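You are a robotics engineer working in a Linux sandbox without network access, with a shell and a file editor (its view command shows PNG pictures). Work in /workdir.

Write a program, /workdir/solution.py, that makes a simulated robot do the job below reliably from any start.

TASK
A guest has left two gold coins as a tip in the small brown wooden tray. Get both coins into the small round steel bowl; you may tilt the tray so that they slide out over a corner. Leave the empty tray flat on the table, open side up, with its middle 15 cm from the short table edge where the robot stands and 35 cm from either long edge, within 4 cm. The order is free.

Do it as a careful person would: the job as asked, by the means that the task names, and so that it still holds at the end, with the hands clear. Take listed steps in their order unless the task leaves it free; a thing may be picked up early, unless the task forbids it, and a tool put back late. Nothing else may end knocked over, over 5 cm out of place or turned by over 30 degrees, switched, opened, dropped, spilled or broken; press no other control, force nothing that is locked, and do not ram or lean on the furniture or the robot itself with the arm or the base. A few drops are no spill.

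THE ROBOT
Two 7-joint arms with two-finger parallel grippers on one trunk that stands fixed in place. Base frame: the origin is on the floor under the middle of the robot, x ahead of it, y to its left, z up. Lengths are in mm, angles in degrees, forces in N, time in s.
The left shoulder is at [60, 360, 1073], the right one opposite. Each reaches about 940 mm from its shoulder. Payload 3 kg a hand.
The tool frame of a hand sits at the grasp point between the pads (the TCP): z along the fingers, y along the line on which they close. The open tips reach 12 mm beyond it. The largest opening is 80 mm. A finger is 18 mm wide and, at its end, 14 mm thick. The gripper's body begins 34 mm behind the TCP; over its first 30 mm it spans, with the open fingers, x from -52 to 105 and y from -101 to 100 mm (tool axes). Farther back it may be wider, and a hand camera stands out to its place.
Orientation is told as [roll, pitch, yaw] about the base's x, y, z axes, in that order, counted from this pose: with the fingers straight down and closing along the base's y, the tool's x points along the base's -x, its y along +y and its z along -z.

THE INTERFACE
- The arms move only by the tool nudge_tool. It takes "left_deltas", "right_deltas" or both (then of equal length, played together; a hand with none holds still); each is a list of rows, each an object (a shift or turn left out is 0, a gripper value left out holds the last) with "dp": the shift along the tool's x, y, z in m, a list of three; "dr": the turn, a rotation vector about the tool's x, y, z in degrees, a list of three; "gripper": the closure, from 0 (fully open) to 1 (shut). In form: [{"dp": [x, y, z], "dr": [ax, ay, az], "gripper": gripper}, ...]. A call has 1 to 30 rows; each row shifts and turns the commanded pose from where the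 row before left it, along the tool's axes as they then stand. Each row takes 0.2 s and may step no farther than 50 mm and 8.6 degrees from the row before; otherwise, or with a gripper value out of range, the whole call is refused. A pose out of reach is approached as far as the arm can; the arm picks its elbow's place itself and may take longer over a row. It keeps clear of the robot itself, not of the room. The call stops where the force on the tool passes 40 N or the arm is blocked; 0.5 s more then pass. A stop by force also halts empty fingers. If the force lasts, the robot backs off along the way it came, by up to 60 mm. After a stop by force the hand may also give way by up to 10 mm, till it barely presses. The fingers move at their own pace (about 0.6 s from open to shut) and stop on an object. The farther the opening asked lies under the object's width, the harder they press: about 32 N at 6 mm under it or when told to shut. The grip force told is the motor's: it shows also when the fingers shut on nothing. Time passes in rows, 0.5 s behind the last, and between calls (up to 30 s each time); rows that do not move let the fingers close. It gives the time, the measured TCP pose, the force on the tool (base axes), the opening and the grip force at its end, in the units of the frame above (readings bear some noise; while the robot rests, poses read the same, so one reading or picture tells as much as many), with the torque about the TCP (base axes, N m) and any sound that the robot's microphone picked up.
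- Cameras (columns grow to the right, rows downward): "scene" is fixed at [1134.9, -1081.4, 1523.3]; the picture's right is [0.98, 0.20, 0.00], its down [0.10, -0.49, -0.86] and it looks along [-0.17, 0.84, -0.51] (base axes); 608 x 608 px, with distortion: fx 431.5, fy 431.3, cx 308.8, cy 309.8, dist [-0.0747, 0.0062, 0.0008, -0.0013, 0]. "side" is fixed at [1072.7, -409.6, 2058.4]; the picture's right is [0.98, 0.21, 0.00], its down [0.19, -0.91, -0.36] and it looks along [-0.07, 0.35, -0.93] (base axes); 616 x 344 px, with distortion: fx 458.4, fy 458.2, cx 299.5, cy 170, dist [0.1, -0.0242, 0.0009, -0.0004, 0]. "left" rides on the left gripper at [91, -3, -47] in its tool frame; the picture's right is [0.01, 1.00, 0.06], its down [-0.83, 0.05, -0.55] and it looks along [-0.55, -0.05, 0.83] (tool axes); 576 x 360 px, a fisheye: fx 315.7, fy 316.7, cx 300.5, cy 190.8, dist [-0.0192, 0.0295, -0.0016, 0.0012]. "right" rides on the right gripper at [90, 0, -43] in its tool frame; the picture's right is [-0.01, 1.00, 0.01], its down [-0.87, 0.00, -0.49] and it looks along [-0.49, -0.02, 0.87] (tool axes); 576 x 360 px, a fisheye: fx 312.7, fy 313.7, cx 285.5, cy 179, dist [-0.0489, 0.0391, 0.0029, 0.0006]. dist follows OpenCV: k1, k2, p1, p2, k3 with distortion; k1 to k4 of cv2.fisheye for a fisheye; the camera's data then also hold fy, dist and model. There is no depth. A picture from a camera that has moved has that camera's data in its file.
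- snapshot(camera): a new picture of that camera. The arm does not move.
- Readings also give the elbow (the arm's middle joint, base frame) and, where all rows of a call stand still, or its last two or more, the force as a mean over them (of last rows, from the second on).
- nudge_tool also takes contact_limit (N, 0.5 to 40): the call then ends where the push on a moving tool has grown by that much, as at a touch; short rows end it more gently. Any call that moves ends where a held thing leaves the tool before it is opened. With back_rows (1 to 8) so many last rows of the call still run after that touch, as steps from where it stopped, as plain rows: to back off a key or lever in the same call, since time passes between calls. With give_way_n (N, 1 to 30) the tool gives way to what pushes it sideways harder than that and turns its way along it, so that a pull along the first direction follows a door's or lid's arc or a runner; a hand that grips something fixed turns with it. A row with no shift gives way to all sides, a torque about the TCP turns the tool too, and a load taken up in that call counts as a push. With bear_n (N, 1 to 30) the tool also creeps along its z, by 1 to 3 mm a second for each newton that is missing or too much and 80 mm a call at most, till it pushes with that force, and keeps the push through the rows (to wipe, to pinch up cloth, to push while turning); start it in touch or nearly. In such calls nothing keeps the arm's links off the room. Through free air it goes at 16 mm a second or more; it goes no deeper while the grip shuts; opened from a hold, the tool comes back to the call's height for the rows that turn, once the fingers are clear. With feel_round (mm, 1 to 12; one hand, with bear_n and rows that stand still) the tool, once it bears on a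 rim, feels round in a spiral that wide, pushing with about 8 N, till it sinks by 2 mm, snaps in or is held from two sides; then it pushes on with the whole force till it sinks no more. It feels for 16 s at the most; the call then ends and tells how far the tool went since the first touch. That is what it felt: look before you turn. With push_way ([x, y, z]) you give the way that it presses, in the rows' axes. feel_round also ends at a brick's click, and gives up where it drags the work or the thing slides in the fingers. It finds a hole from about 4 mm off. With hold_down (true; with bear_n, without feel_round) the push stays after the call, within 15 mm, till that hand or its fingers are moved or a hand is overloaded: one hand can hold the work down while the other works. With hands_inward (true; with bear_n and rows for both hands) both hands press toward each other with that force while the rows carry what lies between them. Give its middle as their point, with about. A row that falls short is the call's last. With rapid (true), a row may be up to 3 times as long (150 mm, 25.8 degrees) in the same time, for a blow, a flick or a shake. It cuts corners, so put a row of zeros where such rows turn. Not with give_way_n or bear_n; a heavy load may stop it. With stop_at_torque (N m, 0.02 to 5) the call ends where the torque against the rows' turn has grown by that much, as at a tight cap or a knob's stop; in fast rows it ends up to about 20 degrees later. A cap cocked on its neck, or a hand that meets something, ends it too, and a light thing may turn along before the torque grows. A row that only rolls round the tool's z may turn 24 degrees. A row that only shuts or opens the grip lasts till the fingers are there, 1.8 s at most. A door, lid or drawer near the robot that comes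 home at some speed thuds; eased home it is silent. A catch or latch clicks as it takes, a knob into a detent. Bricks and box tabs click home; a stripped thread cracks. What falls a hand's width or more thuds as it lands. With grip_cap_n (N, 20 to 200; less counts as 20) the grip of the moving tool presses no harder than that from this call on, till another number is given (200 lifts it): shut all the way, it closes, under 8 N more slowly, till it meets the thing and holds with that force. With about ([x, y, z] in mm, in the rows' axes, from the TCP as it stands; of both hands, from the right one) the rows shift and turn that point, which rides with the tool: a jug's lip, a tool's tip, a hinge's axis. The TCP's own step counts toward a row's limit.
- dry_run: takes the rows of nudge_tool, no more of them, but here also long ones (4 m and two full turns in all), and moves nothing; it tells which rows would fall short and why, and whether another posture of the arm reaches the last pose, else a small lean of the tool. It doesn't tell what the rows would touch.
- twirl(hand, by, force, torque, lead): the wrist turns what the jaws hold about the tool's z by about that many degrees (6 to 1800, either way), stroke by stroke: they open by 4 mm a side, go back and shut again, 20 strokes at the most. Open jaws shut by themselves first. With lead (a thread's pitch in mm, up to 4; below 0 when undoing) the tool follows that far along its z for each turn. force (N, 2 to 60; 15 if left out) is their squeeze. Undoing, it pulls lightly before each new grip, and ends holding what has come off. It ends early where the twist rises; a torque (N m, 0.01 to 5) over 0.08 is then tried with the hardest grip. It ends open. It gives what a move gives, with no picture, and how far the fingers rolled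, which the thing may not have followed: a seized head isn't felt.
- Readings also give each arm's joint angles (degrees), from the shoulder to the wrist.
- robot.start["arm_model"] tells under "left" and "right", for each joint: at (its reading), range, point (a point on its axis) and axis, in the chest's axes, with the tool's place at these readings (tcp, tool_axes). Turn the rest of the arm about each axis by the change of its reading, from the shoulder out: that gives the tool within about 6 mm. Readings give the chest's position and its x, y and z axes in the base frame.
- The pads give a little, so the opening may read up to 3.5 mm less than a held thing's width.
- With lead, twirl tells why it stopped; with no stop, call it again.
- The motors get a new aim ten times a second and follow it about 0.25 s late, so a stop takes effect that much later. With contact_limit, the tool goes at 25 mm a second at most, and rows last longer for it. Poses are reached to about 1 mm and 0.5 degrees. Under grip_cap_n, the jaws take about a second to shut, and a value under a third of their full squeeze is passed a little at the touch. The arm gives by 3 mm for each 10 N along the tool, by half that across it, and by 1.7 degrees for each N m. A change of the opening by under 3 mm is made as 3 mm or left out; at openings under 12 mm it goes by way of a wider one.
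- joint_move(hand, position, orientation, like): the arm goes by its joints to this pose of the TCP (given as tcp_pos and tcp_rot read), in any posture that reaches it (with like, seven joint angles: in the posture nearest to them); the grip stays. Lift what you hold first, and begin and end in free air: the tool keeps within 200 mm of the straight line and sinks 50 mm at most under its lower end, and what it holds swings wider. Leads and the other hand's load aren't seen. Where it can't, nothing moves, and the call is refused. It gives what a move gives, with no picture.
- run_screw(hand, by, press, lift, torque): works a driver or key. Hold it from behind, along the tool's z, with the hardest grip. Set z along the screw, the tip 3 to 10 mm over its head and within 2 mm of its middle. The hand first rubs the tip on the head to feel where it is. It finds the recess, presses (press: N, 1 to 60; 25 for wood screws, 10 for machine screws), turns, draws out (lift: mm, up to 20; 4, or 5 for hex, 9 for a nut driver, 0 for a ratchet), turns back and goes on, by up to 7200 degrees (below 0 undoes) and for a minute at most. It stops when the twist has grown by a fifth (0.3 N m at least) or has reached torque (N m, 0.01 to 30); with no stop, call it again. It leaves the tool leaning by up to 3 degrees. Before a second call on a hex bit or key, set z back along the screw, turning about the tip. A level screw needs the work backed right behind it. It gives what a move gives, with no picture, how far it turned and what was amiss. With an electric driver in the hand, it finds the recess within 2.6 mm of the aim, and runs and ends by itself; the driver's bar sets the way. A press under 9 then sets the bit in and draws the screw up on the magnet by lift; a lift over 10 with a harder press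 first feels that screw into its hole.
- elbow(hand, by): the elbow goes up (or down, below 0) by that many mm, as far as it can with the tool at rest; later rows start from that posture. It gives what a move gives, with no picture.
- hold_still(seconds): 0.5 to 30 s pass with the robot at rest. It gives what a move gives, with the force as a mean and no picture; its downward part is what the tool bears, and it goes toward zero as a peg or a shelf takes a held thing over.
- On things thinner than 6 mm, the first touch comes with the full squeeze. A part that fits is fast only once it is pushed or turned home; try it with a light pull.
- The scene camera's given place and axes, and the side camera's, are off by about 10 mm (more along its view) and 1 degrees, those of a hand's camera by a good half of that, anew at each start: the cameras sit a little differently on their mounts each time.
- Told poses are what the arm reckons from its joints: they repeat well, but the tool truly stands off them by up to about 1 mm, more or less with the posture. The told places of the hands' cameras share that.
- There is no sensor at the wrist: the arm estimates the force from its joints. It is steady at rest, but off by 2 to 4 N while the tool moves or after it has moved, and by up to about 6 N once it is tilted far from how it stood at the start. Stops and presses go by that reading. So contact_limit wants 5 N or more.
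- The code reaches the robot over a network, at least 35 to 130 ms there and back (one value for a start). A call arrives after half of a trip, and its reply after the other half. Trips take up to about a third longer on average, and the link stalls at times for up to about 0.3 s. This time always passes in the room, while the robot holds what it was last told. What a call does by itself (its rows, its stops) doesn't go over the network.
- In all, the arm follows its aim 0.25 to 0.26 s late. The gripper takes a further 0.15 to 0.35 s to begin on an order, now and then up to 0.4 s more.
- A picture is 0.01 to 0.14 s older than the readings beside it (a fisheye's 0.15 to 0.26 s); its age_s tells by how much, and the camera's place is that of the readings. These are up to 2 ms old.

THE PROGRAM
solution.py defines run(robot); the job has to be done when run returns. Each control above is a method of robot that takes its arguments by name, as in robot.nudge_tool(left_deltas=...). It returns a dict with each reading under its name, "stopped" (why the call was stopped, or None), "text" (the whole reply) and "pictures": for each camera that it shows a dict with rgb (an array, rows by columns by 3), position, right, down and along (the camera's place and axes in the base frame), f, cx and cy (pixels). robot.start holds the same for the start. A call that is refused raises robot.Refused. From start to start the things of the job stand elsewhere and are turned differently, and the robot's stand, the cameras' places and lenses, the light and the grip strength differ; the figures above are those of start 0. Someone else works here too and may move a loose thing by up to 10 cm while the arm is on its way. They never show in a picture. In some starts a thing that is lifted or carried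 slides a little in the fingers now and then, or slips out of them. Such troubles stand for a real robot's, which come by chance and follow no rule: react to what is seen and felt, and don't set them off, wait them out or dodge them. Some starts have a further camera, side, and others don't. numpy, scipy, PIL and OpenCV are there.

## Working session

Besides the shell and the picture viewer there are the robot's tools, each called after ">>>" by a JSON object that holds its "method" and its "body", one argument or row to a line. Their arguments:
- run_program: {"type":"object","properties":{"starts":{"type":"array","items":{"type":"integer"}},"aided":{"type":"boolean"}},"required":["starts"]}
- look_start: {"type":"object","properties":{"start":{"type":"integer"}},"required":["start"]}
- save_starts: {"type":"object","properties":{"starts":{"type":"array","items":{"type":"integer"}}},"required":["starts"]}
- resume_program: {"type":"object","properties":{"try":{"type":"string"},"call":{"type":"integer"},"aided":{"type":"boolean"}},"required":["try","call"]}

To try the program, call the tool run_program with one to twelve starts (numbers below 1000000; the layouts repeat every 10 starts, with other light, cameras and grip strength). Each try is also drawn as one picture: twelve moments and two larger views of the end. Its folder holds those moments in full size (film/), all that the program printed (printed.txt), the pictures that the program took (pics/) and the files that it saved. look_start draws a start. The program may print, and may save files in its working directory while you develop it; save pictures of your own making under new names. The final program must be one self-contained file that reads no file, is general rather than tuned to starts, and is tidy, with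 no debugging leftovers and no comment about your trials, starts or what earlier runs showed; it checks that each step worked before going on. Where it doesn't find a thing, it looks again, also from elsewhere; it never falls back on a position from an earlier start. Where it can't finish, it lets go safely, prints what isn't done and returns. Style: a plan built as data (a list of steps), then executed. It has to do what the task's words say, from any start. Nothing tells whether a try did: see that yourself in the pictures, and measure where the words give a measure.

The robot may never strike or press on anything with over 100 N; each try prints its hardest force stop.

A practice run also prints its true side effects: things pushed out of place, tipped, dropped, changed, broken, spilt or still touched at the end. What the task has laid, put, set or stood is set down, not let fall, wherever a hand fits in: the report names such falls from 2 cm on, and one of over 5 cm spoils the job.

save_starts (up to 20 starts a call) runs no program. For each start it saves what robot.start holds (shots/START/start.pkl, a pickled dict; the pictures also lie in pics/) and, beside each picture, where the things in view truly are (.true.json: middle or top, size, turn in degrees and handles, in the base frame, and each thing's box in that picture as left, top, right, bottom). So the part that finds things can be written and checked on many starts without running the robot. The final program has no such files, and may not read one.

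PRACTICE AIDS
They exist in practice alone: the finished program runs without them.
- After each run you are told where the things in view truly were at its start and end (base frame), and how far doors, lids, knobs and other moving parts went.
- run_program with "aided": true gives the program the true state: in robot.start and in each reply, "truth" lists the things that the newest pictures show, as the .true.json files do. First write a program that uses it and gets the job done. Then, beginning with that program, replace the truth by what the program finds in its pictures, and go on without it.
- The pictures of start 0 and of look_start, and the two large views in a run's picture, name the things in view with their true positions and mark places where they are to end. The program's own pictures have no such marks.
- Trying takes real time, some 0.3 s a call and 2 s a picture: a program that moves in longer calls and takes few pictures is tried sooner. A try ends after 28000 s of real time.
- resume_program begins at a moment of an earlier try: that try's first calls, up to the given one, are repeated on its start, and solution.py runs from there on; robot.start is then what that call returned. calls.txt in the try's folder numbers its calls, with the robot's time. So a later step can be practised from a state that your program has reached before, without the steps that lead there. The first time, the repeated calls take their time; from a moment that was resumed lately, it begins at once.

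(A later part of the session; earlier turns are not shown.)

```bash
cd /workdir/dev && sed -n 420,900p main.py
```

```text
    found = []
    for outline in outlines(wood, 9):
        free = outline[inner[tuple(outline.T)]]
        if cv2.contourArea(outline) * grid.cell ** 2 < 4000 or len(free) * grid.cell < (130 if expected else 300):
            continue
        middle, sides, yaw = cv2.minAreaRect(outline)
        rough = Tray(grid.place(middle), yaw + 90 * (sides[1] > sides[0]), np.sort(sides)[::-1] * grid.cell - 6)
        rays = view.rays(view.project(at_height(grid.place(free), level)))
        tray, share = fit_tray(view, rays, table.z, expected or rough)
        find_tray.info = share
        if share > 0.65 and 105 < tray.size[0] < 165 and abs(tray.size[0] / tray.size[1] - Tray.ASPECT) < 0.15:
            found.append((share, tray))
    return max(found, key=lambda f: f[0])[1] if found else None


# ---------------------------------------------------------------- round things

@dataclass
class Round:
    xy: np.ndarray
    radius: float
    height: float           # of its top, over the table


# Profiles across a circle: pairs of offsets (mm outward), the first brighter than the second.
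BRIGHT_RING = ((0.0, -4.0), (0.0, 4.0))
BRIGHT_DISC = ((-2.2, 2.2),)


def circle_votes(feature, seen, cell, radius, profile, contrast):
    """For each cell, the share of the circle round it across which the feature has that profile.

    Up to about a third of a circle may be hidden without counting against it.
    """
    margin = int((radius + 5) / cell) + 2
    rows, columns = feature.shape
    padded = np.pad(np.where(seen, blur(feature, 0.7), np.nan), margin, constant_values=np.nan)

    def shifted(shift):
        i, j = margin + np.rint(shift / cell).astype(int)
        return padded[i:i + rows, j:j + columns]

    ways = heading(np.arange(0, 360, 10))
    votes, voters = np.zeros((2, rows, columns), np.float32)
    for way in ways:
        step = np.min([shifted(way * (radius + a)) - shifted(way * (radius + b)) for a, b in profile], 0)
        votes += np.nan_to_num(np.clip(step / contrast, 0, 1))
        voters += ~np.isnan(step)
    return blur(votes / np.maximum(voters, 0.65 * len(ways)), 0.6)


def fit_circle(view, feature, guess, z, profile, contrast):
    """Refine a circle on the picture. Returns it and the share of its outline that shows."""
    def along(centre, radii):
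        values, seen = view.sample(at_height(centre + ways[:, None] * radii[:, None], z + guess.height), feature)
        return np.where(seen, values, np.nan)

    ways = heading(np.arange(0, 360, 5))
    x, share = np.append(guess.xy, guess.radius), 0.0
    for search in (4.0, 2.5):
        radii = x[2] + np.arange(-search, search + 0.01, 0.25)
        step = np.min([along(x[:2], radii + 0.6 * a) - along(x[:2], radii + 0.6 * b) for a, b in profile], 0)
        step = np.nan_to_num(ndimage.gaussian_filter1d(step, 2, axis=1, mode="nearest"))
        points = (x[:2] + ways * radii[step.argmax(1), None])[step.max(1) > contrast]
        if len(points) < 15:
            return guess, 0.0
        fit = least_squares(lambda c, p=points: length(p - c[:2]) - c[2], x, loss="cauchy", f_scale=0.5)
        x, share = fit.x, np.sum(np.abs(fit.fun) < 0.5 + 0.02 * guess.radius) / len(ways)
    return Round(x[:2], x[2], guess.height), share


def find_bowl(view, table, like=None):
    """The thin bright ring of the bowl's rim; like is the bowl as measured before."""
    radii, height = ([like.radius], like.height) if like else ([38, 40, 42, 44, 46], BOWL_HEIGHT)
    grid = table.grid(1.5)
    light, seen = view.sample(at_height(grid.xy, table.z + height), view.light())
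    on_table = table.inset(grid.xy) > 0
    votes = [(*peak(on_table * circle_votes(light, seen, grid.cell, r, BRIGHT_RING, 0.2)), r) for r in radii]
    vote, index, radius = max(votes, key=lambda v: v[0])
    guess = Round(grid.place(index), radius, height)
    bowl, share = fit_circle(view, view.light(), guess, table.z, BRIGHT_RING, 0.06)
    find_bowl.info = (vote, share, bowl)
    return bowl if vote + share > 0.85 and abs(bowl.radius - radius) < 2.5 else None


def shows_rim(view, table, bowl):
    """From close above, where only half of the rim shows: do the picture's edges run along it?"""
    grid = Grid.around(bowl.xy, bowl.radius + 10, 1.0)
    light, seen = view.sample(at_height(grid.xy, table.z + bowl.height), view.light())
    slope = (np.dstack(np.gradient(blur(light, 0.6))) @ [1, 1j]) ** 2       # squared, it has no sign
    edges = ndimage.gaussian_filter(slope, 1.5) / (ndimage.gaussian_filter(np.abs(slope), 1.5) + 0.01)
    radial = (grid.xy - bowl.xy) @ [1, 1j]
    rim = seen & (np.abs(np.abs(radial) - bowl.radius) < 1.5)
    agreement = (edges * np.exp(-2j * np.angle(radial))).real
    return agreement[rim].sum() > 0.42 * max(rim.sum(), 250)


def measure_bowl(views, table):
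    """The bowl's place, radius and height from where the sight lines of several views cross."""
    sightings = [(view.place, find_bowl(view, table)) for view in views]
    sightings = [(place, bowl) for place, bowl in sightings if bowl]
    groups = [[s for s in sightings if length(s[1].xy - bowl.xy) < 12] for _, bowl in sightings]
    group = max(groups, key=len, default=[])
    if len(group) < 3:
        return None
    eyes = np.array([place for place, _ in group]) - table.z * UP
    middles = np.array([bowl.xy for _, bowl in group])
    assumed = group[0][1].height

    def scale(height):
        return (eyes[:, 2] - height) / (eyes[:, 2] - assumed)

    def misfit(x):
        crossing = eyes[:, :2] + (middles - eyes[:, :2]) * scale(x[2])[:, None]
        return np.append(crossing - x[:2], (x[2] - assumed) / 5)

    x = least_squares(misfit, np.append(middles[-1], assumed), loss="soft_l1").x
    return Round(x[:2], np.median(scale(x[2]) * [bowl.radius for _, bowl in group]), x[2])


def goldness(tints):
    return tints[..., 1] - 1.3 * tints[..., 0]


def coin_coloured(tints):
    """Gold, or glaring as white as the picture gets."""
    red, bright = tints[..., 0], tints[..., 2]
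    gold = (goldness(tints) > 0.15) & (bright > np.log(45))
    green = (red < 0.02) & (bright < np.log(130))
    return gold & ~green | (bright > np.percentile(bright, 99.9) - 0.2) & (red < 0.1)


def find_coins(view, table, tray):
    """Golden discs of a coin's size in the tray or on the table."""
    grid = table.grid(1.0)
    tints = view.tints()
    shine = goldness(tints) + 0.6 * tints[..., 2]
    heights = COIN_THICKNESS + Tray.WALL * (tray.distance(grid.xy) < 0)
    flat, seen = view.sample(at_height(grid.xy, table.z + heights), np.dstack([shine, coin_coloured(tints)]))
    votes = np.max([circle_votes(flat[..., 0], seen, grid.cell, COIN_RADIUS + d, BRIGHT_DISC, 0.25)
                    for d in (-1, 1)], 0)
    face = disc(2 * COIN_RADIUS - 4)
    filled = cv2.filter2D(seen * flat[..., 1], -1, face / face.sum())
    votes *= (0.6 + 0.4 * filled) * (filled > 0.4) * (table.inset(grid.xy) > 0)
    coins = []
    find_coins.info = []
    for _ in range(8):
        vote, index = peak(votes)
        if vote < 0.35:
            break
        guess = Round(grid.place(index), COIN_RADIUS, heights[tuple(np.rint(index).astype(int))])
        votes[length(grid.xy - guess.xy) < 10] = 0
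        coin, share = fit_circle(view, shine, guess, table.z, BRIGHT_DISC, 0.09)
        find_coins.info.append((coin, vote, share, None, share > 0.6 and abs(coin.radius - COIN_RADIUS) < 2.3))
        if share > 0.6 and abs(coin.radius - COIN_RADIUS) < 2.3:
            if all(length(coin.xy - other.xy) > 5 for other in coins):
                coins.append(coin)
    return coins


def shows_coin_in_bowl(view, table, bowl):
    """Whether a disc of a coin's size on the bowl's floor is yellower than the steel round it."""
    grid = Grid.around(bowl.xy, bowl.radius, 1.0)
    tints, seen = view.sample(at_height(grid.xy, table.z + 6), view.tints())
    votes = circle_votes(tints[..., 1], seen, grid.cell, COIN_RADIUS, BRIGHT_DISC, 0.1)
    return votes[length(grid.xy - bowl.xy) < 0.4 * bowl.radius].max() > 0.43


def update_standing(view, table, known):
    """The bottle and the spice jars, each found by the foot of its coloured blob.

    Those known before are kept unless the view shows their place without that colour.
    """
    tints = blur(view.tints(), 1.0)
    red, yellow, dark = tints[..., 0], tints[..., 1], tints[..., 2] < np.log(95)
    ketchup = (red > 0.75) & (yellow < 0.25 * red)
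    chilli = (red > 0.42) & (red - yellow > 0.12) & (tints[..., 2] > np.log(35))
    herbs = (yellow > 0.17) & (red < 0.0)
    spice = dark & (chilli | herbs) & ~ndimage.maximum_filter(ndimage.minimum_filter(ketchup, 9), 17)
    grid = table.grid(2.0)
    things = []
    for colour, narrowest, radius, height in ((ketchup, 44, 29.0, 215.0), (spice, 18, 29.0, 88.0)):
        kept = []
        for thing in (t for t in known if t.height == height):
            body = at_height(Grid.around(thing.xy, 12, 2.0).xy, table.z + 12)
            shown, seen = view.sample(body, (colour | ketchup).astype(np.float32))
            if not seen.all() or shown.mean() > 0.05:
                kept.append(thing)
        shown, seen = view.sample(at_height(grid.xy, table.z + 3), colour.astype(np.float32))
        clear = ndimage.minimum_filter(seen, 7)
        for outline in outlines((shown > 0.5) & seen & (table.inset(grid.xy) > 5), narrowest / grid.cell):
            offsets = grid.place(outline) - view.place[:2]
            foot = length(offsets) < length(offsets).min() + 10
            way = heading(bearing(offsets[foot].mean(0)))
            xy = view.place[:2] + way * (length(offsets).min() + 0.65 * narrowest)
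            if clear[tuple(outline[foot].T)].all() and all(length(xy - t.xy) > 15 for t in kept):
                kept.append(Round(xy, radius, height))
        things += kept
    return things


# ---------------------------------------------------------------- the arms

class Failed(Exception):
    """A step didn't work, but may if it is tried again."""


class OutOfReach(Failed):
    """The arm can't get to a pose."""


class Hopeless(Failed):
    """A step didn't work, and trying again won't help."""


def axes_of(poses):
    return Rotation.from_euler("yz", poses[:, [4, 3]], degrees=True).as_matrix() @ FINGERS_DOWN


def tip_poses(xy, z, yaw, pitch):
    """Poses that put the point between the fingertips at xy and z."""
    poses = np.column_stack([at_height(np.broadcast_to(xy, (len(yaw), 2)), z), yaw, pitch])
    poses[:, :3] -= TIP * axes_of(poses)[:, :, 2]
    return poses


def on_tool(poses, x, y, z):
    """Where points given in the tool's axes are, for each of these poses."""
    return poses[:, None, :3] + at_height(np.column_stack([x, y]), z) @ axes_of(poses).transpose(0, 2, 1)


def with_z(pose, z):
    return np.array([*pose[:2], z, *pose[3:]])


def shifted_by(poses, xy):
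    return poses + np.asarray(xy) @ np.eye(2, 5)


def combinations(*choices):
    return np.array(list(itertools.product(*choices)), float).T


def shortfall(value, wanted):
    return np.maximum(wanted - value, 0)


class Arms:
    """Straight moves, the grippers, and the latest readings."""

    def __init__(self, robot):
        self.robot, self.readings = robot, robot.start
        self.chest = np.array(robot.start["chest position"], float)
        self.model = robot.start["arm_model"]

    def pose(self, hand):
        _, pitch, yaw = self.readings[f"{hand}_tcp_rot"]
        return np.array([*self.readings[f"{hand}_tcp_pos"], yaw, pitch], float)

    def tool(self, hand):
        return self.pose(hand)[:3], attitude(*self.readings[f"{hand}_tcp_rot"][::-1])

    def opening(self, hand):
        return self.readings[f"{hand}_gripper_width"]

    def mirrored(self, hand, pose):
        return np.multiply(pose, [1, SIDE[hand], 1, SIDE[hand], 1]) + [*self.chest, 0, 0]

    def posture(self, hand, poses):
        """For each pose: the wrist's place, the reach to spare, and the hand's twist on the arm."""
        model = self.model[hand]
        shoulder, elbow, wrist = self.chest + np.array(model["point"])[[0, 3, 4]]
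        link = wrist - self.chest - model["tcp"]
        back = abs(link @ model["axis"][6])
        aside = np.sqrt(link @ link - back ** 2)
        along = axes_of(poses)[:, :, 2]
        flange = poses[:, :3] - back * along
        inward = np.cross(along, np.cross(shoulder - flange, along))
        wrists = flange + aside * inward / length(inward)[:, None]
        spare = length(elbow - shoulder) + length(wrist - elbow) - length(wrists - shoulder)
        x, y = (poses[:, :2] - shoulder[:2]).T
        return wrists, spare, np.abs(poses[:, 3] - np.degrees(np.arctan2(y, x)))

    def play(self, rows, **limits):
        """Play each hand's rows. Returns why the robot stopped early, or None."""
        for first in range(0, max(map(len, rows.values())), 30):
            deltas = {f"{hand}_deltas": own[first:first + 30] for hand, own in rows.items()}
            self.readings = self.robot.nudge_tool(**deltas, **limits)
            if self.readings["stopped"]:
                break
        return self.readings["stopped"]

    def line(self, targets, step, opening=None):
        """Rows that take the hands straight to their targets and let them settle."""
        spans = np.array([target - self.pose(hand) for hand, target in targets.items()])
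        count = int(max(length(spans[:, :3]).max() / step, length(spans[:, 3:]).max() / TURN)) + 1
        grip = {} if opening is None else {"gripper": float(1 - opening / WIDE_OPEN)}
        rows = {}
        for hand, target in targets.items():
            poses = np.linspace(self.pose(hand), target, count + 1)
            axes = [self.tool(hand)[1], *axes_of(poses[1:])]
            rows[hand] = [{"dp": (a.T @ shift / 1000).tolist(),
                           "dr": Rotation.from_matrix(a.T @ b).as_rotvec(degrees=True).tolist(), **grip}
                          for shift, a, b in zip(np.diff(poses[:, :3], axis=0), axes, axes[1:])] + [{}]
        return rows

    def go(self, targets, step=FAST, opening=None):
        for _ in range(2):
            stopped = self.play(self.line(targets, step, opening))
            if stopped:
                raise Failed(stopped)
            if all(length(target - self.pose(hand)) < 4 for hand, target in targets.items()):
                return
        raise OutOfReach("the arm fell short of its pose")

    def lower(self, hand, pose, step):
        """Go to a pose below, but stop at a touch. Returns whether there was one."""
        return bool(self.play(self.line({hand: pose}, step), contact_limit=TOUCH))

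    def grip(self, hand, opening):
        """Returns the opening at which the fingers came to rest."""
        self.play({hand: [{"gripper": float(1 - opening / WIDE_OPEN)}, {}, {}]})
        return self.opening(hand)


# ---------------------------------------------------------------- what is known, and choices from it

class Scene:
    """The table and the things on it as last seen, and the choice of poses and paths among them."""

    def __init__(self, arms, table, tray, bowl):
        self.arms, self.table, self.tray, self.bowl = arms, table, tray, bowl
        self.standing = []

    @property
    def goal(self):
        return self.table.edge + GOAL_FROM_EDGE * heading(self.table.yaw)

    def update(self, view):
        """Take in a view. Returns whether it shows the tray and whether the bowl."""
        tray, bowl = find_tray(view, self.table), find_bowl(view, self.table, self.bowl)
        self.tray, self.bowl = tray or self.tray, bowl or self.bowl
        self.standing = update_standing(view, self.table, self.standing)
        return {"tray": bool(tray), "bowl": bool(bowl)}

    def in_the_open(self, view, coin):
        """Whether the line of sight to a coin passes clear of the bowl and of the tray's wall."""
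        ray = view.rays(view.project(at_height(coin.xy, self.table.z + coin.height)))
        at_rim, at_wall = (view.hit(ray, self.table.z + thing.height)[0] for thing in (self.bowl, self.tray))
        return (length(at_rim - self.bowl.xy) > self.bowl.radius + 5
                and self.tray.wall_gap(np.linspace(coin.xy, at_wall, 8)).min() > 7)

    def loose_coins(self, view):
        """The coins that a view shows lying flat: not in the bowl, nor on or against a wall."""
        return [coin for coin in find_coins(view, self.table, self.tray) if self.in_the_open(view, coin)]

    def spheres(self):
        """The standing things, each as a stack of spheres: (middles, radius)."""
        for thing in self.standing:
            levels = self.table.z + np.linspace(20, thing.height - 20, 8)
            yield at_height(np.tile(thing.xy, (8, 1)), levels), thing.radius

    def hand_room(self, hand, poses, load=None):
        """The gap between the hand and the standing things; load is a held tray, seen from the hand."""
        room = np.full(len(poses), 200.0)
        wrists, axes = self.arms.posture(hand, poses)[0], axes_of(poses)
        for middles, radius in self.spheres():
            local = (middles - poses[:, None, :3]) @ axes
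            gaps = [box_distance(local - middle, half) for middle, half in HAND_BOXES]
            gaps.append(length(middles - wrists[:, None]) - 75)
            room = np.minimum(room, np.min(gaps, (0, 2)) - radius)
        for thing in [self.bowl, *self.standing] if load else []:
            d = thing.xy - poses[:, :2]
            local = np.column_stack([np.sum(d * heading(poses[:, 3] + turn), 1) for turn in (0, 90)])
            room = np.minimum(room, load.distance(local) - thing.radius)
        return room

    def finger_room(self, poses, opening, coins=None):
        """The gap round the fingers down on the table; with coins, also to those and the tray's wall."""
        def footprint(thickness):
            x, y = combinations(np.linspace(-9, 9, 5), np.linspace(-1, 1, 17) * (opening / 2 + thickness))
            return on_tool(poses, x, y, TIP)[..., :2]

        low, high = footprint(15), footprint(24)
        gaps = [length(high - thing.xy) - thing.radius for thing in [self.bowl, *self.standing]]
        if coins is not None:
            gaps += [length(low - coin.xy) - coin.radius for coin in coins]
            gaps.append(self.tray.wall_gap(low))
        return np.min(gaps, (0, 2))

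    def camera_room(self, poses):
        """The gap under the camera, which comes low when the fingers lean ahead."""
        points = on_tool(poses, *combinations((60, 105), (-25, 0, 25)), -36)
        under = np.maximum(self.tray.height * (self.tray.distance(points[..., :2]) < 10),
                           self.bowl.height * (length(points[..., :2] - self.bowl.xy) < self.bowl.radius + 10))
        return np.min(points[..., 2] - self.table.z - under, 1)

    def awkwardness(self, hand, poses):
        """A cost that is low for easy poses, and IMPOSSIBLE or more for those that won't do."""
        _, spare, twist = self.arms.posture(hand, poses)
        room = self.hand_room(hand, poses)
        cost = 1.5 * shortfall(spare, 20) + shortfall(room, 25) + 0.05 * twist + 0.5 * np.abs(poses[:, 4])
        return cost + IMPOSSIBLE * ((spare < 8) | (room < 0) | (twist > 105) | (self.camera_room(poses) < 4))

    def best(self, hand, poses, cost):
        cost = cost + self.awkwardness(hand, poses)
        return cost.min(), poses[cost.argmin()]

    def viewpoint(self, hand, xy, way, view):
        """(cost, pose) to look at a spot in about that way; view is any earlier one of this hand."""
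        tcp, axes = view.tool
        mount, axis = (view.place - tcp) @ axes, view.axes[:, 2] @ axes
        more, turn, higher, pitch = combinations((-6, 0, 6, 12, 20), range(-60, 61, 15), (0, 60, 140), (-10, 0, 10, 20))
        slant, yaw, height = way[0] + more, self.table.yaw + way[1] + turn, way[2] + higher
        eyes = at_height(xy - heading(yaw) * (height * np.tan(np.radians(slant)))[:, None], self.table.z + height)
        poses = np.column_stack([eyes, yaw, pitch])
        poses[:, :3] -= axes_of(poses) @ mount
        off_centre = np.abs(slant + pitch - np.degrees(np.arccos(axis[2])))
        cost = 2 * np.abs(more) + 0.25 * np.abs(turn) + 0.15 * higher + 0.05 * off_centre ** 2
        sight = np.linspace(at_height(xy, self.table.z), eyes, 12)
        for middles, radius in self.spheres():
            cost += 40 * (length(sight[:, :, None] - middles).min((0, 2)) < radius + 10)
        return self.best(hand, poses, cost)

    def tray_room(self, tray):
        return min(tray.distance(thing.xy) - thing.radius for thing in [self.bowl, *self.standing])

    def tray_place(self):
        """Where the tray should lie: on the goal, or shifted and turned as far as other things need."""
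        shift, way, turn = combinations((0, 8, 16, 24, 31), range(0, 360, 20), range(-90, 91, 10))
        trays = [Tray(self.goal + s * heading(w), self.tray.yaw + t, self.tray.size) for s, w, t in zip(shift, way, turn)]
        room = np.array([self.tray_room(tray) for tray in trays])
        k = np.argmin(0.04 * shift ** 2 + 0.1 * np.abs(turn) + shortfall(room, 18) + 20 * shortfall(room, 3))
        if room[k] < -3:
            raise Failed("something stands where the tray should lie")
        return trays[k]

    def tray_grip(self, hand, place, raised):
        """(cost, poses): to take the tray by a wall, to lay it at place, and to tilt its raised side up."""
        tray = self.tray
        wall, side, shift, flip = combinations((0, 1), (-1, 1), (0, -0.25, 0.25, -0.5, 0.5), (-180, 0, 180))
        spots = np.where(wall[:, None], np.column_stack([shift, side]), np.column_stack([side, shift]))
        spots = spots * (tray.size - Tray.WALL) / 2
        stages = [tip_poses(t.xy + spots @ t.axes, self.table.z + TRAY_GRIP - TIP,
                            t.yaw + 90 * (1 - wall) + flip, np.zeros(len(wall))) for t in (tray, place)]
        cost = 8 * (1 - wall) + 20 * np.abs(shift) + 0.01 * -SIDE[hand] * stages[0][:, 1]
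        if raised is not None:
            ahead = np.rint(heading(stages[1][:, 3]) @ raised)
            lift = 8 + tray.size[0] / 2 * (1 + np.abs(shift)) * np.sin(np.radians(TRAY_TILT))
            stages.append(stages[1] + np.outer(lift, [0, 0, 1, 0, 0]) - np.outer(ahead, [0, 0, 0, 0, TRAY_TILT]))
            cost += IMPOSSIBLE * (ahead == 0)
        for poses in stages:
            room = self.finger_room(poses, TRAY_OPENING)
            cost += self.awkwardness(hand, poses) + shortfall(room, 20) + IMPOSSIBLE * (room < 2)
        return cost.min(), [poses[cost.argmin()] for poses in stages]

    def pinch(self, hand, coin, others, opening):
        """(cost, pose) with the open fingertips down on both sides of a coin."""
        yaw, pitch, shift = combinations(np.arange(-150, 151, 5), (0, -5, -10), (0, -3, 3))
        ahead = shift + 5 * (pitch < 0)         # leaning fingers pinch with their lower corners
        poses = tip_poses(coin.xy + heading(yaw) * ahead[:, None],
                          self.table.z + coin.height - COIN_THICKNESS, yaw, pitch)
        room = self.finger_room(poses, opening, others)
        cost = 6 * shortfall(room, 6) + IMPOSSIBLE * (room < 1.5) + 4 * np.abs(shift) + 2 * np.abs(pitch)
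        return self.best(hand, poses, cost)

    def drag(self, hand, coin, others, opening):
        """(cost, poses): the shut fingertips on a coin's face, and where they leave it fit for a pinch."""
        def free(xy):
            gaps = [length(xy - thing.xy) - thing.radius for thing in [self.bowl, *self.standing, *others]]
            return np.min([*gaps, self.tray.wall_gap(xy), self.table.inset(xy) - 30], 0)

        yaw, pitch, offset = combinations(np.arange(-150, 151, 10), (0, -15), (0, 6, 12))
        options = [(IMPOSSIBLE, None)]
        for way, far in itertools.product(heading(np.arange(0, 360, 30)), (18, 36)):
            path = np.linspace(coin.xy, coin.xy + far * way, 10)
            if free(path).min() > min(free(coin.xy), coin.radius + 2) - 0.1:
                spots = coin.xy + offset[:, None] * way + heading(yaw) * 8 * (pitch < 0)[:, None]
                poses = tip_poses(spots, self.table.z + coin.height, yaw, pitch)
                ends = shifted_by(poses, far * way)
                room = np.minimum(self.finger_room(poses, 0, []), self.finger_room(ends, 0, []))
```

```bash
cd /workdir/dev && sed -n 900,1400p main.py; cat build.sh; cat footer.py; cat inj_slip.py
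```

```text
                room = np.minimum(self.finger_room(poses, 0, []), self.finger_room(ends, 0, []))
                cost, pose = self.best(hand, poses, offset + 6 * shortfall(room, 5) + IMPOSSIBLE * (room < 0.5)
                                       + self.awkwardness(hand, ends))
                cost += self.pinch(hand, Round(path[-1], coin.radius, coin.height), others, opening)[0]
                options.append((cost, [pose, shifted_by(pose, far * way)]))
        return min(options, key=lambda option: option[0])

    def bowl_push(self, hand, away_from):
        """(cost, pose) from which the fingers, going ahead, push the bowl's rim away from a spot."""
        turn, pitch = combinations(range(-45, 46, 15), (0, -10, -20))
        yaw = bearing(self.bowl.xy - away_from) + turn
        poses = tip_poses(self.bowl.xy - (self.bowl.radius + 15) * heading(yaw),
                          self.table.z + self.bowl.height - 8, yaw, pitch)
        ends = self.bowl.xy + BOWL_SHIFT * heading(yaw)
        gaps = [self.tray.distance(ends)] + [length(ends - thing.xy) - thing.radius for thing in self.standing]
        cost = self.awkwardness(hand, shifted_by(poses, (BOWL_SHIFT + 8) * heading(yaw)))
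        return self.best(hand, poses, cost + np.abs(turn) + IMPOSSIBLE * (np.min(gaps, 0) < self.bowl.radius + 3))

    def release(self, hand):
        """(cost, pose) with the fingertips low in the middle of the bowl, or, if that is too far, over its near half."""
        yaw, pitch, far = combinations(np.arange(-150, 151, 5), np.arange(0, -37, -2), (0, 1))
        poses = tip_poses(self.bowl.xy - heading(yaw) * 15 * far[:, None],
                          self.table.z + np.where(far, self.bowl.height + 10, RELEASE), yaw, pitch)
        return self.best(hand, poses, np.where(far, 60, IMPOSSIBLE * (pitch < -24)))

    def route(self, hand, target, stay_low=False, load=None):
        """The waypoints of the shortest path that keeps clear: straight, by one corner, or over all."""
        start = self.arms.pose(hand)
        ends = np.array([start, target])
        wanted = np.minimum(self.hand_room(hand, ends, load) - 1, 15)

        def cost(path):
            corners = np.array([start, *path])
            poses = np.linspace(corners[:-1], corners[1:], 24).reshape(-1, 5)
            eased = wanted + 0.25 * length(poses[:, None, :2] - ends[:, :2])
            tight = shortfall(self.hand_room(hand, poses, load), np.minimum(eased.min(1), 15))
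            short = shortfall(self.arms.posture(hand, poses)[1], 4)
            return length(np.diff(corners[:, :3], axis=0)).sum() / 50 + (tight + short).max() * IMPOSSIBLE / 12

        if cost([target]) < 30:
            return [target]
        spots = Grid(self.table.edge - (0, 360), self.table.edge + (420, 360), 60).xy.reshape(-1, 2)
        paths = [[np.array([*xy, max(start[2], target[2]), *end[3:]]), target]
                 for xy in spots[self.table.inset(spots) > 55] for end in ends]
        if not stay_low:
            paths.append([with_z(end, max(end[2], self.table.z + OVER_ALL)) for end in ends] + [target])
        path = min(paths, key=cost)
        if cost(path) > IMPOSSIBLE:
            raise OutOfReach("there is no clear path")
        return path


# ---------------------------------------------------------------- the steps

class Job:
    """The actions of the plan. Each checks its own result and raises Failed if it isn't there."""

    def __init__(self, robot):
        self.robot, self.arms, self.scene = robot, Arms(robot), None
        self.mount_errors = {hand: np.zeros(6) for hand in HANDS}
        self.casts = {hand: np.zeros(2) for hand in HANDS}
        self.surveys = itertools.cycle(SURVEYS)
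        self.latest = {hand: self.view(hand, robot.start) for hand in HANDS}
        self.survey_views = list(self.latest.values())
        self.working = None         # the hand that is out over the table
        self.unload = None          # how to set down what it holds
        self.delivered = 0          # coins in the bowl
        self.lost_at = []           # where the hand was when it lost a coin
        self.lost_over_bowl = False
        self.remedies = []          # what may bring a lost coin to lie flat, the likeliest first
        self.misses = 0             # pinches that have failed in a row
        self.bowl_shifted = 0.0
        self.doubted = []           # places where a last look has missed a thing once

    # Looking.

    def view(self, hand, reply):
        view = View(hand, reply["pictures"][hand], self.arms.tool(hand),
                    self.arms.opening(hand), self.mount_errors[hand])
        view.cast = self.casts[hand]
        return view

    def snap(self, hand):
        self.latest[hand] = self.view(hand, self.robot.snapshot(camera=hand))
        return self.latest[hand]

    def sweep(self):
        """Views of the whole table from both hands; other ones than the last time."""
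        if self.working:
            self.park(self.working)
        self.working = None
        views = []
        for pose in next(self.surveys):
            self.arms.go({hand: self.arms.mirrored(hand, pose) for hand in HANDS}, opening=WIDE_OPEN)
            views += [self.snap(hand) for hand in HANDS]
        return views

    def survey(self):
        views = self.survey_views = self.survey_views[-8:] + self.sweep()
        found = next(filter(None, (calibrate(views, z) for z in TABLE_HEIGHTS)), None)
        table = found and find_table(views, found[0])
        if not table:
            raise Failed("the table wasn't found")
        self.mount_errors = found[1]
        self.casts = {hand: colour_cast([v for v in views if v.hand == hand], table) for hand in HANDS}
        for view in views:
            view.cast = self.casts[view.hand]
        tray = next(filter(None, (find_tray(view, table) for view in reversed(views))), None)
        bowl = measure_bowl(views, table)
        if not tray or not bowl:
            raise Failed(f"the {'bowl' if tray else 'tray'} wasn't found")
        self.scene = Scene(self.arms, table, tray, bowl)
        for view in views:
            self.scene.standing = update_standing(view, table, self.scene.standing)

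    def look(self, xy, way, prefer=None):
        """Look at a spot with the hand that suits best. Returns the view and which things it shows."""
        options = {hand: self.scene.viewpoint(hand, xy, way, self.latest[hand]) for hand in HANDS}
        hand = min(HANDS, key=lambda h: options[h][0] + 40 * (h != (prefer or self.working)))
        try:
            if options[hand][0] < IMPOSSIBLE:
                self.travel(hand, options[hand][1], opening=WIDE_OPEN)
        except OutOfReach:
            pass                                # the view from where the hand has got to may do
        view = self.snap(hand)
        return view, self.scene.update(view)

    def inspect(self, name, prefer=None):
        """A close view of the tray or the bowl, wherever it now is."""
        for _ in range(2):
            for way in WAYS_TO_LOOK:
                aim = getattr(self.scene, name).xy
                view, shows = self.look(aim, way, prefer)
                if length(getattr(self.scene, name).xy - aim) > 40:
                    view, shows = self.look(getattr(self.scene, name).xy, WAYS_TO_LOOK[0], prefer)
                if shows[name]:
                    return view
            for view in self.sweep():
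                self.scene.update(view)
        raise Hopeless(f"the {name} is no longer to be seen")

    def confirm(self, there, name, xy):
        """After a last look before going down. What was found again at the same place is trusted."""
        if not there and all(length(xy - place) > 4 for place in self.doubted):
            self.doubted.append(xy)
            raise Failed(f"the {name} doesn't show where it was")

    # Moving.

    def rise(self, hand):
        pose = self.arms.pose(hand)
        if pose[2] < self.scene.table.z + HOVER - 4:
            self.arms.go({hand: with_z(pose, self.scene.table.z + HOVER)}, CARRY / 2)

    def park(self, hand):
        self.rise(hand)
        for pose in self.scene.route(hand, self.arms.mirrored(hand, PARK)):
            self.arms.go({hand: pose}, opening=WIDE_OPEN)

    def travel(self, hand, target, opening):
        """Take an empty hand to a pose, with the other one out of its way."""
        if self.working != hand:
            self.park(OTHER[hand])
            self.working = hand
        self.rise(hand)
        for pose in self.scene.route(hand, target):
            self.arms.go({hand: pose}, opening=opening)

    def better_hand(self, choice, trouble):
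        """The hand for which a choice of the scene costs less, and what was chosen for it."""
        (cost, chosen), hand = min(((choice(hand), hand) for hand in HANDS), key=lambda option: option[0][0])
        if cost >= IMPOSSIBLE:
            raise Failed(trouble)
        return hand, chosen

    def let_go(self):
        """Set down whatever is held, and lift the hand clear."""
        if self.unload:
            self.unload()
            self.unload = None
        if self.working:
            self.rise(self.working)

    def clear_hands(self):
        self.let_go()
        if self.working:
            self.park(self.working)

    # The tray.

    def place_tray(self):
        scene = self.scene
        nearer = "left" if scene.tray.xy[1] > 0 else "right"
        for carried in (False, True):
            self.inspect("tray", self.working or nearer)
            miss = length(scene.tray.xy - scene.goal)
            if miss < 18:
                return
            place = scene.tray_place()
            if miss < min(length(place.xy - scene.goal) + 12, 36):
                return
            if carried:
                raise Failed(f"the tray lies {miss:.0f} mm from its place")
            self.carry_tray(place)

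    def carry_tray(self, place, raised=None):
        arms, scene, tray = self.arms, self.scene, self.scene.tray
        hand, (take, leave, *tilts) = self.better_hand(lambda h: scene.tray_grip(h, place, raised),
                                                       "no hand can take the tray where it should go")
        self.travel(hand, with_z(take, scene.table.z + HOVER), TRAY_OPENING)
        seen = find_tray(self.snap(hand), scene.table, expected=tray)
        self.confirm(seen and length(seen.xy - tray.xy) < 7 and abs(wrapped(seen.yaw - tray.yaw, 180)) < 5,
                     "tray", tray.xy)
        if arms.lower(hand, take, GENTLE):
            raise Failed("the fingers met something above the tray's wall")

        def set_down():
            arms.lower(hand, with_z(arms.pose(hand), take[2] - 1), CREEP)
            arms.grip(hand, TRAY_OPENING)

        self.unload = set_down
        if not 0.5 < arms.grip(hand, 0) < 2 * Tray.WALL:
            raise Failed("the fingers didn't close on the tray's wall")
        arms.go({hand: with_z(take, take[2] + TRAY_LIFT)}, GENTLE)
        load = Tray((tray.xy - take[:2]) @ heading([take[3], take[3] + 90]).T, tray.yaw - take[3], tray.size)
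        bowl = scene.bowl
        for corner in scene.route(hand, with_z(leave, leave[2] + TRAY_LIFT), stay_low=True, load=load):
            legs = int(length(corner[:2] - arms.pose(hand)[:2]) / 130) + 1
            for pose in np.linspace(arms.pose(hand), corner, legs + 1)[1:]:
                scene.bowl = find_bowl(self.snap(OTHER[hand]), scene.table, bowl) or bowl
                if length(scene.bowl.xy - bowl.xy) > 10:
                    raise Failed("the bowl has moved")
                arms.go({hand: pose}, CARRY)
                if arms.opening(hand) < 0.5:
                    raise Failed("the tray slipped out")
        for pose in tilts:
            level = arms.pose(hand)
            arms.go({hand: pose}, GENTLE)
            arms.play({hand: [{}] * 5})
            arms.go({hand: level}, GENTLE)
        self.let_go()
        scene.tray = place

    # Coins that have slipped out.

    def note_loss(self, source, spot):
        """A coin was lost between these places. It may have come to rest on or against a wall there."""
        tray, bowl = self.scene.tray, self.scene.bowl
        crossing = min(np.linspace(source, spot, 50), key=tray.wall_gap)
        local = tray.axes @ (crossing - tray.xy)
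        sides = (tray.axes * np.copysign(1, local)[:, None])[np.argsort(tray.size / 2 - np.abs(local))]
        remedies = [partial(self.tilt_tray, side) for side in (*sides, sides[0])]
        at_bowl = bool(length(spot - bowl.xy) < bowl.radius)
        remedies.insert(0 if at_bowl else 2, partial(self.shift_bowl, source))
        self.remedies = remedies + self.remedies
        self.lost_over_bowl |= at_bowl
        self.lost_at.insert(0, spot)

    def tilt_tray(self, side):
        """Draw that side of the tray back and raise it: a coin on or against its wall falls flat."""
        scene = self.scene
        self.inspect("tray")
        back = Tray(scene.tray.xy - 45 * side, scene.tray.yaw, scene.tray.size)
        fits = scene.tray_room(back) > 8 and scene.table.inset(back.xy) > 90
        self.carry_tray(back if fits else scene.tray, raised=side)

    def shift_bowl(self, away_from):
        """Push the bowl a little: a coin that leans on it falls flat."""
        arms, scene = self.arms, self.scene
        if self.bowl_shifted > BOWL_SHIFT:
            return
        self.inspect("bowl")
        hand, pose = self.better_hand(lambda h: scene.bowl_push(h, away_from), "the bowl can't be shifted")
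        self.travel(hand, with_z(pose, scene.table.z + HOVER), 18)
        if arms.lower(hand, pose, GENTLE):
            raise Failed("the fingers met something beside the bowl")
        self.bowl_shifted += BOWL_SHIFT
        for far in (BOWL_SHIFT + 8, BOWL_SHIFT):
            arms.go({hand: shifted_by(pose, far * heading(pose[3]))}, GENTLE)
        self.inspect("bowl")

    # The coins.

    def bowl_cost(self, hand):
        return self.scene.release(hand)[0] + 5 * (hand != self.working)

    def coin_hand(self):
        return min(HANDS, key=self.bowl_cost)

    def look_for_coins(self, spots, ways):
        for way, spot in itertools.product(ways, spots):
            if coins := self.scene.loose_coins(self.look(spot, way, self.coin_hand())[0]):
                return coins
        return []

    def seek_coins(self):
        """Coins outside the bowl: in the tray and where one was lost, then all over the table."""
        scene, table = self.scene, self.scene.table

        def nearby():
            return (scene.loose_coins(self.inspect("tray", self.coin_hand()))
                    or self.look_for_coins([*self.lost_at[:1], scene.tray.xy], WAYS_TO_LOOK))

        coins = [] if self.misses >= 4 and self.remedies else nearby()
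        while self.remedies and not coins:
            self.misses = 0
            self.remedies.pop(0)()
            coins = nearby()
        spots = table.edge + combinations((220, 0, -220), (80, 250, 420)).T @ heading([table.yaw + 90, table.yaw])
        return coins or self.look_for_coins(spots, WAYS_TO_LOOK[:1])

    def touch_down(self, hand, pose):
        """Lower the fingertips onto the surface that they should meet in this pose."""
        arms = self.arms
        if not arms.lower(hand, with_z(pose, pose[2] + 7), GENTLE):
            for _ in range(2):
                touched = arms.lower(hand, with_z(pose, pose[2] - 8), CREEP)
                if arms.pose(hand)[2] < pose[2] + 1.5:
                    break
            if touched and arms.pose(hand)[2] < pose[2] + 6:
                arms.play({hand: [{"dp": [0.0, 0.0, 0.0008]}]})
                return
        raise Failed("the fingertips didn't touch where they should")

    def drag_coin(self, coin, others, opening):
        arms, scene = self.arms, self.scene
        hand, (pose, end) = self.better_hand(lambda h: scene.drag(h, coin, others, opening),
                                             "no hand can get at the coin")
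        self.travel(hand, with_z(pose, scene.table.z + HOVER), 0)
        self.touch_down(hand, pose)
        arms.play(arms.line({hand: with_z(end, arms.pose(hand)[2])}, 2 * CREEP), bear_n=4)

    def holds_coin(self, hand):
        return abs(self.arms.opening(hand) - 2 * COIN_RADIUS + 1.5) < 7

    def carry_coin(self, hand, target, step):
        for pose in self.scene.route(hand, target, stay_low=True):
            self.arms.go({hand: pose}, step)
            if not self.holds_coin(hand):
                raise Failed("the coin slipped out")

    def take_coin(self, hand, coin, pose, opening):
        arms, scene = self.arms, self.scene
        self.travel(hand, with_z(pose, scene.table.z + HOVER), opening)
        view = self.snap(hand)
        near = [c for c in scene.loose_coins(view) if length(c.xy - coin.xy) < 5]
        self.confirm(near or not scene.in_the_open(view, coin), "coin", coin.xy)
        if near:
            pose[:2] += (near[0].xy - coin.xy) / 2
        self.touch_down(hand, pose)
        rest = arms.pose(hand)
        lifted = scene.table.z + scene.bowl.height + 6 + TIP
        if scene.tray.distance(coin.xy) > 0:
            rest = np.array([*scene.tray.xy, scene.table.z + Tray.WALL + TIP, wrapped(scene.tray.yaw, 180), 0])

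        def put_in_tray():
            if self.holds_coin(hand):
                arms.go({hand: with_z(arms.pose(hand), lifted + 3)}, CARRY / 2)
                self.carry_coin(hand, with_z(rest, lifted), CARRY)
                arms.lower(hand, with_z(rest, rest[2] + 3), GENTLE)
            else:
                self.note_loss(coin.xy, arms.pose(hand)[:2])
            if arms.opening(hand) > 0.3:
                arms.grip(hand, arms.opening(hand) + 6)

        self.unload = put_in_tray
        arms.grip(hand, 0)
        if not self.holds_coin(hand):
            raise Failed("the fingers didn't close on the coin")
        self.carry_coin(hand, with_z(pose, lifted), CARRY / 2)

    def drop_in_bowl(self, hand):
        arms, scene = self.arms, self.scene
        cost, pose = scene.release(hand)
        if cost >= IMPOSSIBLE:
            raise Failed(f"the {hand} hand can't get into the bowl")
        dip = COIN_RADIUS * np.sin(np.radians(abs(pose[4])))
        self.carry_coin(hand, with_z(pose, pose[2] - RELEASE + scene.bowl.height + 6 + dip), CARRY)
        self.confirm(shows_rim(self.snap(hand), scene.table, scene.bowl), "bowl", scene.bowl.xy)
        arms.lower(hand, pose, GENTLE)
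        if not self.holds_coin(hand):
            return
        if arms.pose(hand)[2] > pose[2] + 8:
            raise Failed("the fingers met the bowl's rim")
        arms.grip(hand, arms.opening(hand) + 6)
        arms.grip(hand, 14)                     # narrow, so that the bowl isn't lifted along
        if self.holds_coin(hand):
            raise Failed("the coin stayed between the fingers")

    def transfer(self, coins):
        """Put the nearest of these coins into the bowl. After misses, vary the coin and the way to take it."""
        scene = self.scene
        others = sorted(coins, key=lambda c: length(c.xy - scene.bowl.xy))
        coin = others.pop(self.misses // 3 % len(others))
        opening = 2 * coin.radius + 9 + 5 * (self.misses % 2)
        pinches = {hand: scene.pinch(hand, coin, others, opening) for hand in HANDS}
        hand = min(HANDS, key=lambda h: pinches[h][0] + min(self.bowl_cost(h), IMPOSSIBLE / 2))
        self.misses += 1
        if pinches[hand][0] >= IMPOSSIBLE or self.misses % 3 == 0:
            self.drag_coin(coin, others, opening)
            raise Failed("the coin had to be dragged into the open first")
        self.take_coin(hand, coin, pinches[hand][1], opening)
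        self.misses = 0
        if self.delivered + len(coins) >= COINS:
            self.lost_at, self.lost_over_bowl, self.remedies = [], False, []
        self.drop_in_bowl(hand)
        self.unload = None
        self.check_bowl()
        self.delivered += 1

    def check_bowl(self):
        scene = self.scene
        views = itertools.chain([self.inspect("bowl")], (self.look(scene.bowl.xy, way)[0] for way in WAYS_TO_LOOK[:0:-1]))
        if not any(shows_coin_in_bowl(view, scene.table, scene.bowl) for view in views):
            raise Failed("no coin shows in the bowl")

    def fill_bowl(self):
        self.inspect("bowl", self.coin_hand())
        while self.delivered < COINS:
            if coins := self.seek_coins():
                self.transfer(coins)
            elif self.lost_over_bowl:
                self.check_bowl()               # it lies nowhere else, so it has fallen in
                return
            else:
                raise Hopeless("no further coin is to be seen outside the bowl")

    def leave_no_coin(self):
        if coins := self.look_for_coins([self.scene.bowl.xy, self.scene.tray.xy], WAYS_TO_LOOK[::4]):
            self.transfer(coins)
            raise Failed("a coin was still outside the bowl")


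# ---------------------------------------------------------------- the plan

@dataclass
class Step:
    aim: str
    action: Callable[[Job], None]
    tries: int
    vital: bool = False     # the steps after it make no sense without it


PLAN = [
    Step("find the table, the tray and the bowl", Job.survey, 3, vital=True),
    Step("lay the tray at its place", Job.place_tray, 7),
    Step("put both coins into the bowl", Job.fill_bowl, 24),
    Step("see that no coin is left outside", Job.leave_no_coin, 5),
    Step("lay the tray at its place", Job.place_tray, 4),
]
LAST_STEP = Step("take the hands clear", Job.clear_hands, 3)


def attempt(job, step):
    """Try a step until it works, each time from empty hands. Returns what was amiss, or None."""
    trouble = None
    for _ in range(step.tries):
        try:
            job.let_go()
            step.action(job)
            return None
        except (Failed, job.robot.Refused) as error:
            trouble = str(error)
            print(f"{step.aim}: {trouble}")
            if isinstance(error, Hopeless):
                break
    return trouble


def run(robot):
    job = Job(robot)
    troubles = {step.aim: "not begun" for step in PLAN}
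    try:
        for step in PLAN:
            troubles[step.aim] = attempt(job, step)
            if troubles[step.aim] and step.vital:
                break
    finally:
        troubles[LAST_STEP.aim] = attempt(job, LAST_STEP)
    undone = [f"Not done: {aim} ({trouble})." for aim, trouble in troubles.items() if trouble]
    print("\n".join(undone) or "Done: both coins are in the bowl, and the tray lies at its place.")
#!/bin/bash
# build.sh [dev [inject.py]]
cd /workdir/dev
grep -v -E '^\s*\w+\.info( =|\.append)' main.py > ../solution.py
if [ "$1" = dev ]; then cat footer.py $2 >> ../solution.py; fi
python3 -m py_compile ../solution.py && wc -l ../solution.py


_run = run
def run(robot):
    import pickle, sys, time, traceback
    np.set_printoptions(precision=1, suppress=True, linewidth=250)
    f = open('trace.txt', 'w'); log = []; th = {}; st = {'n': 0}
    def P(*a): print(*a, file=f, flush=True)
    def note(r):
        d = {}
        for t in r.get('truth') or []: d.setdefault(t['name'], []).append(t)
        for k, v in d.items():
            if k not in ('jar cap', 'spoon') and k in th and 'centre' in v[0] and len(v) == len(th[k]):
                for a, b in zip(v, th[k]):
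                    if length(np.subtract(a['centre'], b['centre'])) > 2.5 or abs(a['tilt'] - b['tilt']) > 2: P('      >', k, a['centre'], a['yaw'], a['tilt'])
            th[k] = v
    def who():
        return '/'.join(x.name for x in traceback.extract_stack()[-8:-2] if x.name not in ('run', 'attempt', 'play', '<module>', 'main', '_run'))[-50:]
    class Proxy:
        start = robot.start; Refused = robot.Refused
        def nudge_tool(s, **k):
            r = robot.nudge_tool(**k); st['n'] += 1
            for h in HANDS:
                if h + '_deltas' in k: P(st['n'], who(), h[0], r['clock'], r[h + '_tcp_pos'], r[h + '_tcp_rot'][1:], 'Fz', r[h + '_ft_force'][2], 'w', r[h + '_gripper_width'], (r['stopped'] or '')[:90], *[x for x in r['text'].split('\n') if 'sound' in x or 'heard' in x or 'thud' in x])
            note(r); return r
        def snapshot(s, **k):
            r = robot.snapshot(**k); st['n'] += 1; note(r); return r
    note(robot.start)
    oview, oupd = Job.view, Scene.update
    def view(s, hand, reply):
        v = oview(s, hand, reply); st['job'] = s
        log.append(dict(cam=hand, tag=who(), n=st['n'], pic=reply['pictures'][hand], pose={hand: v.tool}, opening=v.opening, truth=dict(th))); return v
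    def upd(s, v):
        r = oupd(s, v); P('   see', len(log) - 1, r['tray'] and (s.tray.xy, round(s.tray.yaw), s.tray.size), r['bowl'] and s.bowl.xy, [(int(t.height), *t.xy.astype(int).tolist()) for t in s.standing]); return r
    Job.view, Scene.update = view, upd
    if 'inject' in globals(): inject(P, th)
    t = time.process_time()
    try: _run(Proxy())
    finally:
        j = st['job']; Job.view, Scene.update = oview, oupd
        if j.scene:
            print('goal', j.scene.goal, 'z %.1f' % j.scene.table.z, 'cpu %.0f' % (time.process_time() - t), 'pics', len(log))
            pickle.dump(dict(log=log, err=j.mount_errors, casts=j.casts, table=(j.scene.table.edge, j.scene.table.yaw, j.scene.table.z)), open('log2.pkl', 'wb'))

def inject(P, th):
    drop = Job.drop_in_bowl; st = {'n': 0}
    def faulty(job, hand):
        arms, scene = job.arms, job.scene
        rng = st.setdefault('rng', np.random.default_rng(int(abs(scene.tray.xy[0]) * 1000)))
        st['n'] += 1
        if st['n'] > 4 or rng.random() < 0.25: return drop(job, hand)
        pose = arms.pose(hand); rel = scene.release(hand)[1]; rel[2] = pose[2] + abs(rel[4]) * 0.25
        path = np.linspace(pose, rel, 600)
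        if rng.random() < 0.65 and scene.tray.distance(pose[:2]) < 0:
            off = rng.uniform(-10, 5); kind = 'wall'
            q = path[np.argmin(np.abs(scene.tray.distance(path[:, :2]) - off))]
        else:
            off = rng.uniform(-7, 3); kind = 'rim'
            q = path[np.argmin(np.abs(length(path[:, :2] - scene.bowl.xy) - scene.bowl.radius - off))]
        job.carry_coin(hand, q, CARRY)
        arms.grip(hand, 60)
        q2 = path[np.argmin(np.abs(length(path[:, :2] - rel[:2]) - length(q[:2] - rel[:2]) + 30))]
        arms.go({hand: with_z(q, q[2] + 12)}, CARRY); arms.go({hand: with_z(q2, q2[2] + 12)}, CARRY); arms.grip(hand, 0)
        c = min(th['coin'], key=lambda c: length(c['centre'][:2] - q[:2])); p = np.array(c['centre'][:2])
        raise Failed('%s %.0f -> tray d %.0f bowl d %.0f z %.0f tilt %.0f' % (kind, off, scene.tray.distance(p), length(p - scene.bowl.xy), c['centre'][2] - scene.table.z, c['tilt']))
    Job.drop_in_bowl = faulty
    for name in ('tilt_tray', 'shift_bowl'):
        def wrap(job, a, f=getattr(Job, name), name=name):
            print('  ', name, a); f(job, a)
        setattr(Job, name, wrap)
```

```bash
cd /workdir/runs && ls | tail -12; cat 010_start45/printed.txt; grep -n -E "katori|coin \[|bottle" 010_start45/trace.txt | head -80
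```

```text
009_start38
009_start39
010_start31
010_start33
010_start40
010_start42
010_start44
010_start45
010_start46
010_start47
010_start48
010_start49
put both coins into the bowl: rim 2 -> tray d 16 bowl d 76 z 1 tilt 180
put both coins into the bowl: rim -3 -> tray d 50 bowl d 51 z 14 tilt 90
put both coins into the bowl: rim -6 -> tray d 50 bowl d 54 z 14 tilt 90
   shift_bowl [647.  101.7]
   tilt_tray [1.  0.1]
   tilt_tray [ 0.1 -1. ]
   tilt_tray [1.  0.1]
   shift_bowl [542.2 102.2]
   tilt_tray [1.  0.1]
   tilt_tray [-0.1  1. ]
   tilt_tray [1.  0.1]
   shift_bowl [590.5 105.3]
   tilt_tray [1.  0.1]
   tilt_tray [ 0.1 -1. ]
   tilt_tray [1.  0.1]
Done: both coins are in the bowl, and the tray lies at its place.
goal [565.2 103.8] z 750.3 cpu 116 pics 220
16:      > coin [677.0, -76.0, 767.0] 5.0 0
17:      > coin [725.0, -72.0, 767.0] 4.0 0
20:      > coin [568.0, -51.0, 766.0] 5.0 0
21:      > coin [617.0, -47.0, 766.0] 5.0 0
24:      > coin [555.0, 25.0, 766.0] 5.0 0
25:      > coin [604.0, 30.0, 766.0] 5.0 0
28:      > coin [542.0, 102.0, 767.0] 5.0 0
29:      > coin [591.0, 105.0, 767.0] 4.0 0
32:      > coin [542.0, 101.0, 755.0] 5.0 0
33:      > coin [591.0, 105.0, 755.0] 4.0 0
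49:      > coin [591.0, 105.0, 793.0] 4.0 0
51:      > coin [677.0, 83.0, 794.0] 1.0 1
53:      > coin [646.0, 101.0, 751.0] 133.0 180
71:      > coin [542.0, 101.0, 793.0] 5.0 0
73:      > coin [692.0, 131.0, 797.0] -5.0 13
75:      > coin [677.0, 127.0, 764.0] -88.0 90
91:      > coin [648.0, 101.0, 793.0] 140.0 180
93:      > coin [700.0, 124.0, 797.0] 158.0 168
95:      > coin [741.0, 143.0, 755.0] 58.0 0
128:      > coin [753.0, 158.0, 755.0] 57.0 0
281:      > coin [773.0, 165.0, 755.0] 58.0 0
283:      > ketchup bottle [826.0, 177.0, 830.0] 8.0 0
```

```bash
cd /workdir/runs && cat 010_start48/printed.txt; grep -n -B1 -E "> katori" 010_start48/trace.txt | head -80
```

```text
put both coins into the bowl: wall 4 -> tray d 5 bowl d 98 z 42 tilt 1
put both coins into the bowl: stopped in row 5 (left hand): the held thing left the tool; the commanded pose is now the measured one
put both coins into the bowl: rim -7 -> tray d 121 bowl d 15 z 5 tilt 0
put both coins into the bowl: wall 3 -> tray d 109 bowl d 50 z 1 tilt 0
   tilt_tray [1. 0.]
   tilt_tray [ 0. -1.]
   shift_bowl [569.8  65.3]
   tilt_tray [1. 0.]
   shift_bowl [745.2  40. ]
   tilt_tray [1. 0.]
   tilt_tray [ 0. -1.]
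   tilt_tray [1. 0.]
put both coins into the bowl: stopped in row 6 (left hand): the held thing left the tool; the commanded pose is now the measured one
Done: both coins are in the bowl, and the tray lies at its place.
goal [597.9  64.8] z 749.7 cpu 89 pics 173
```

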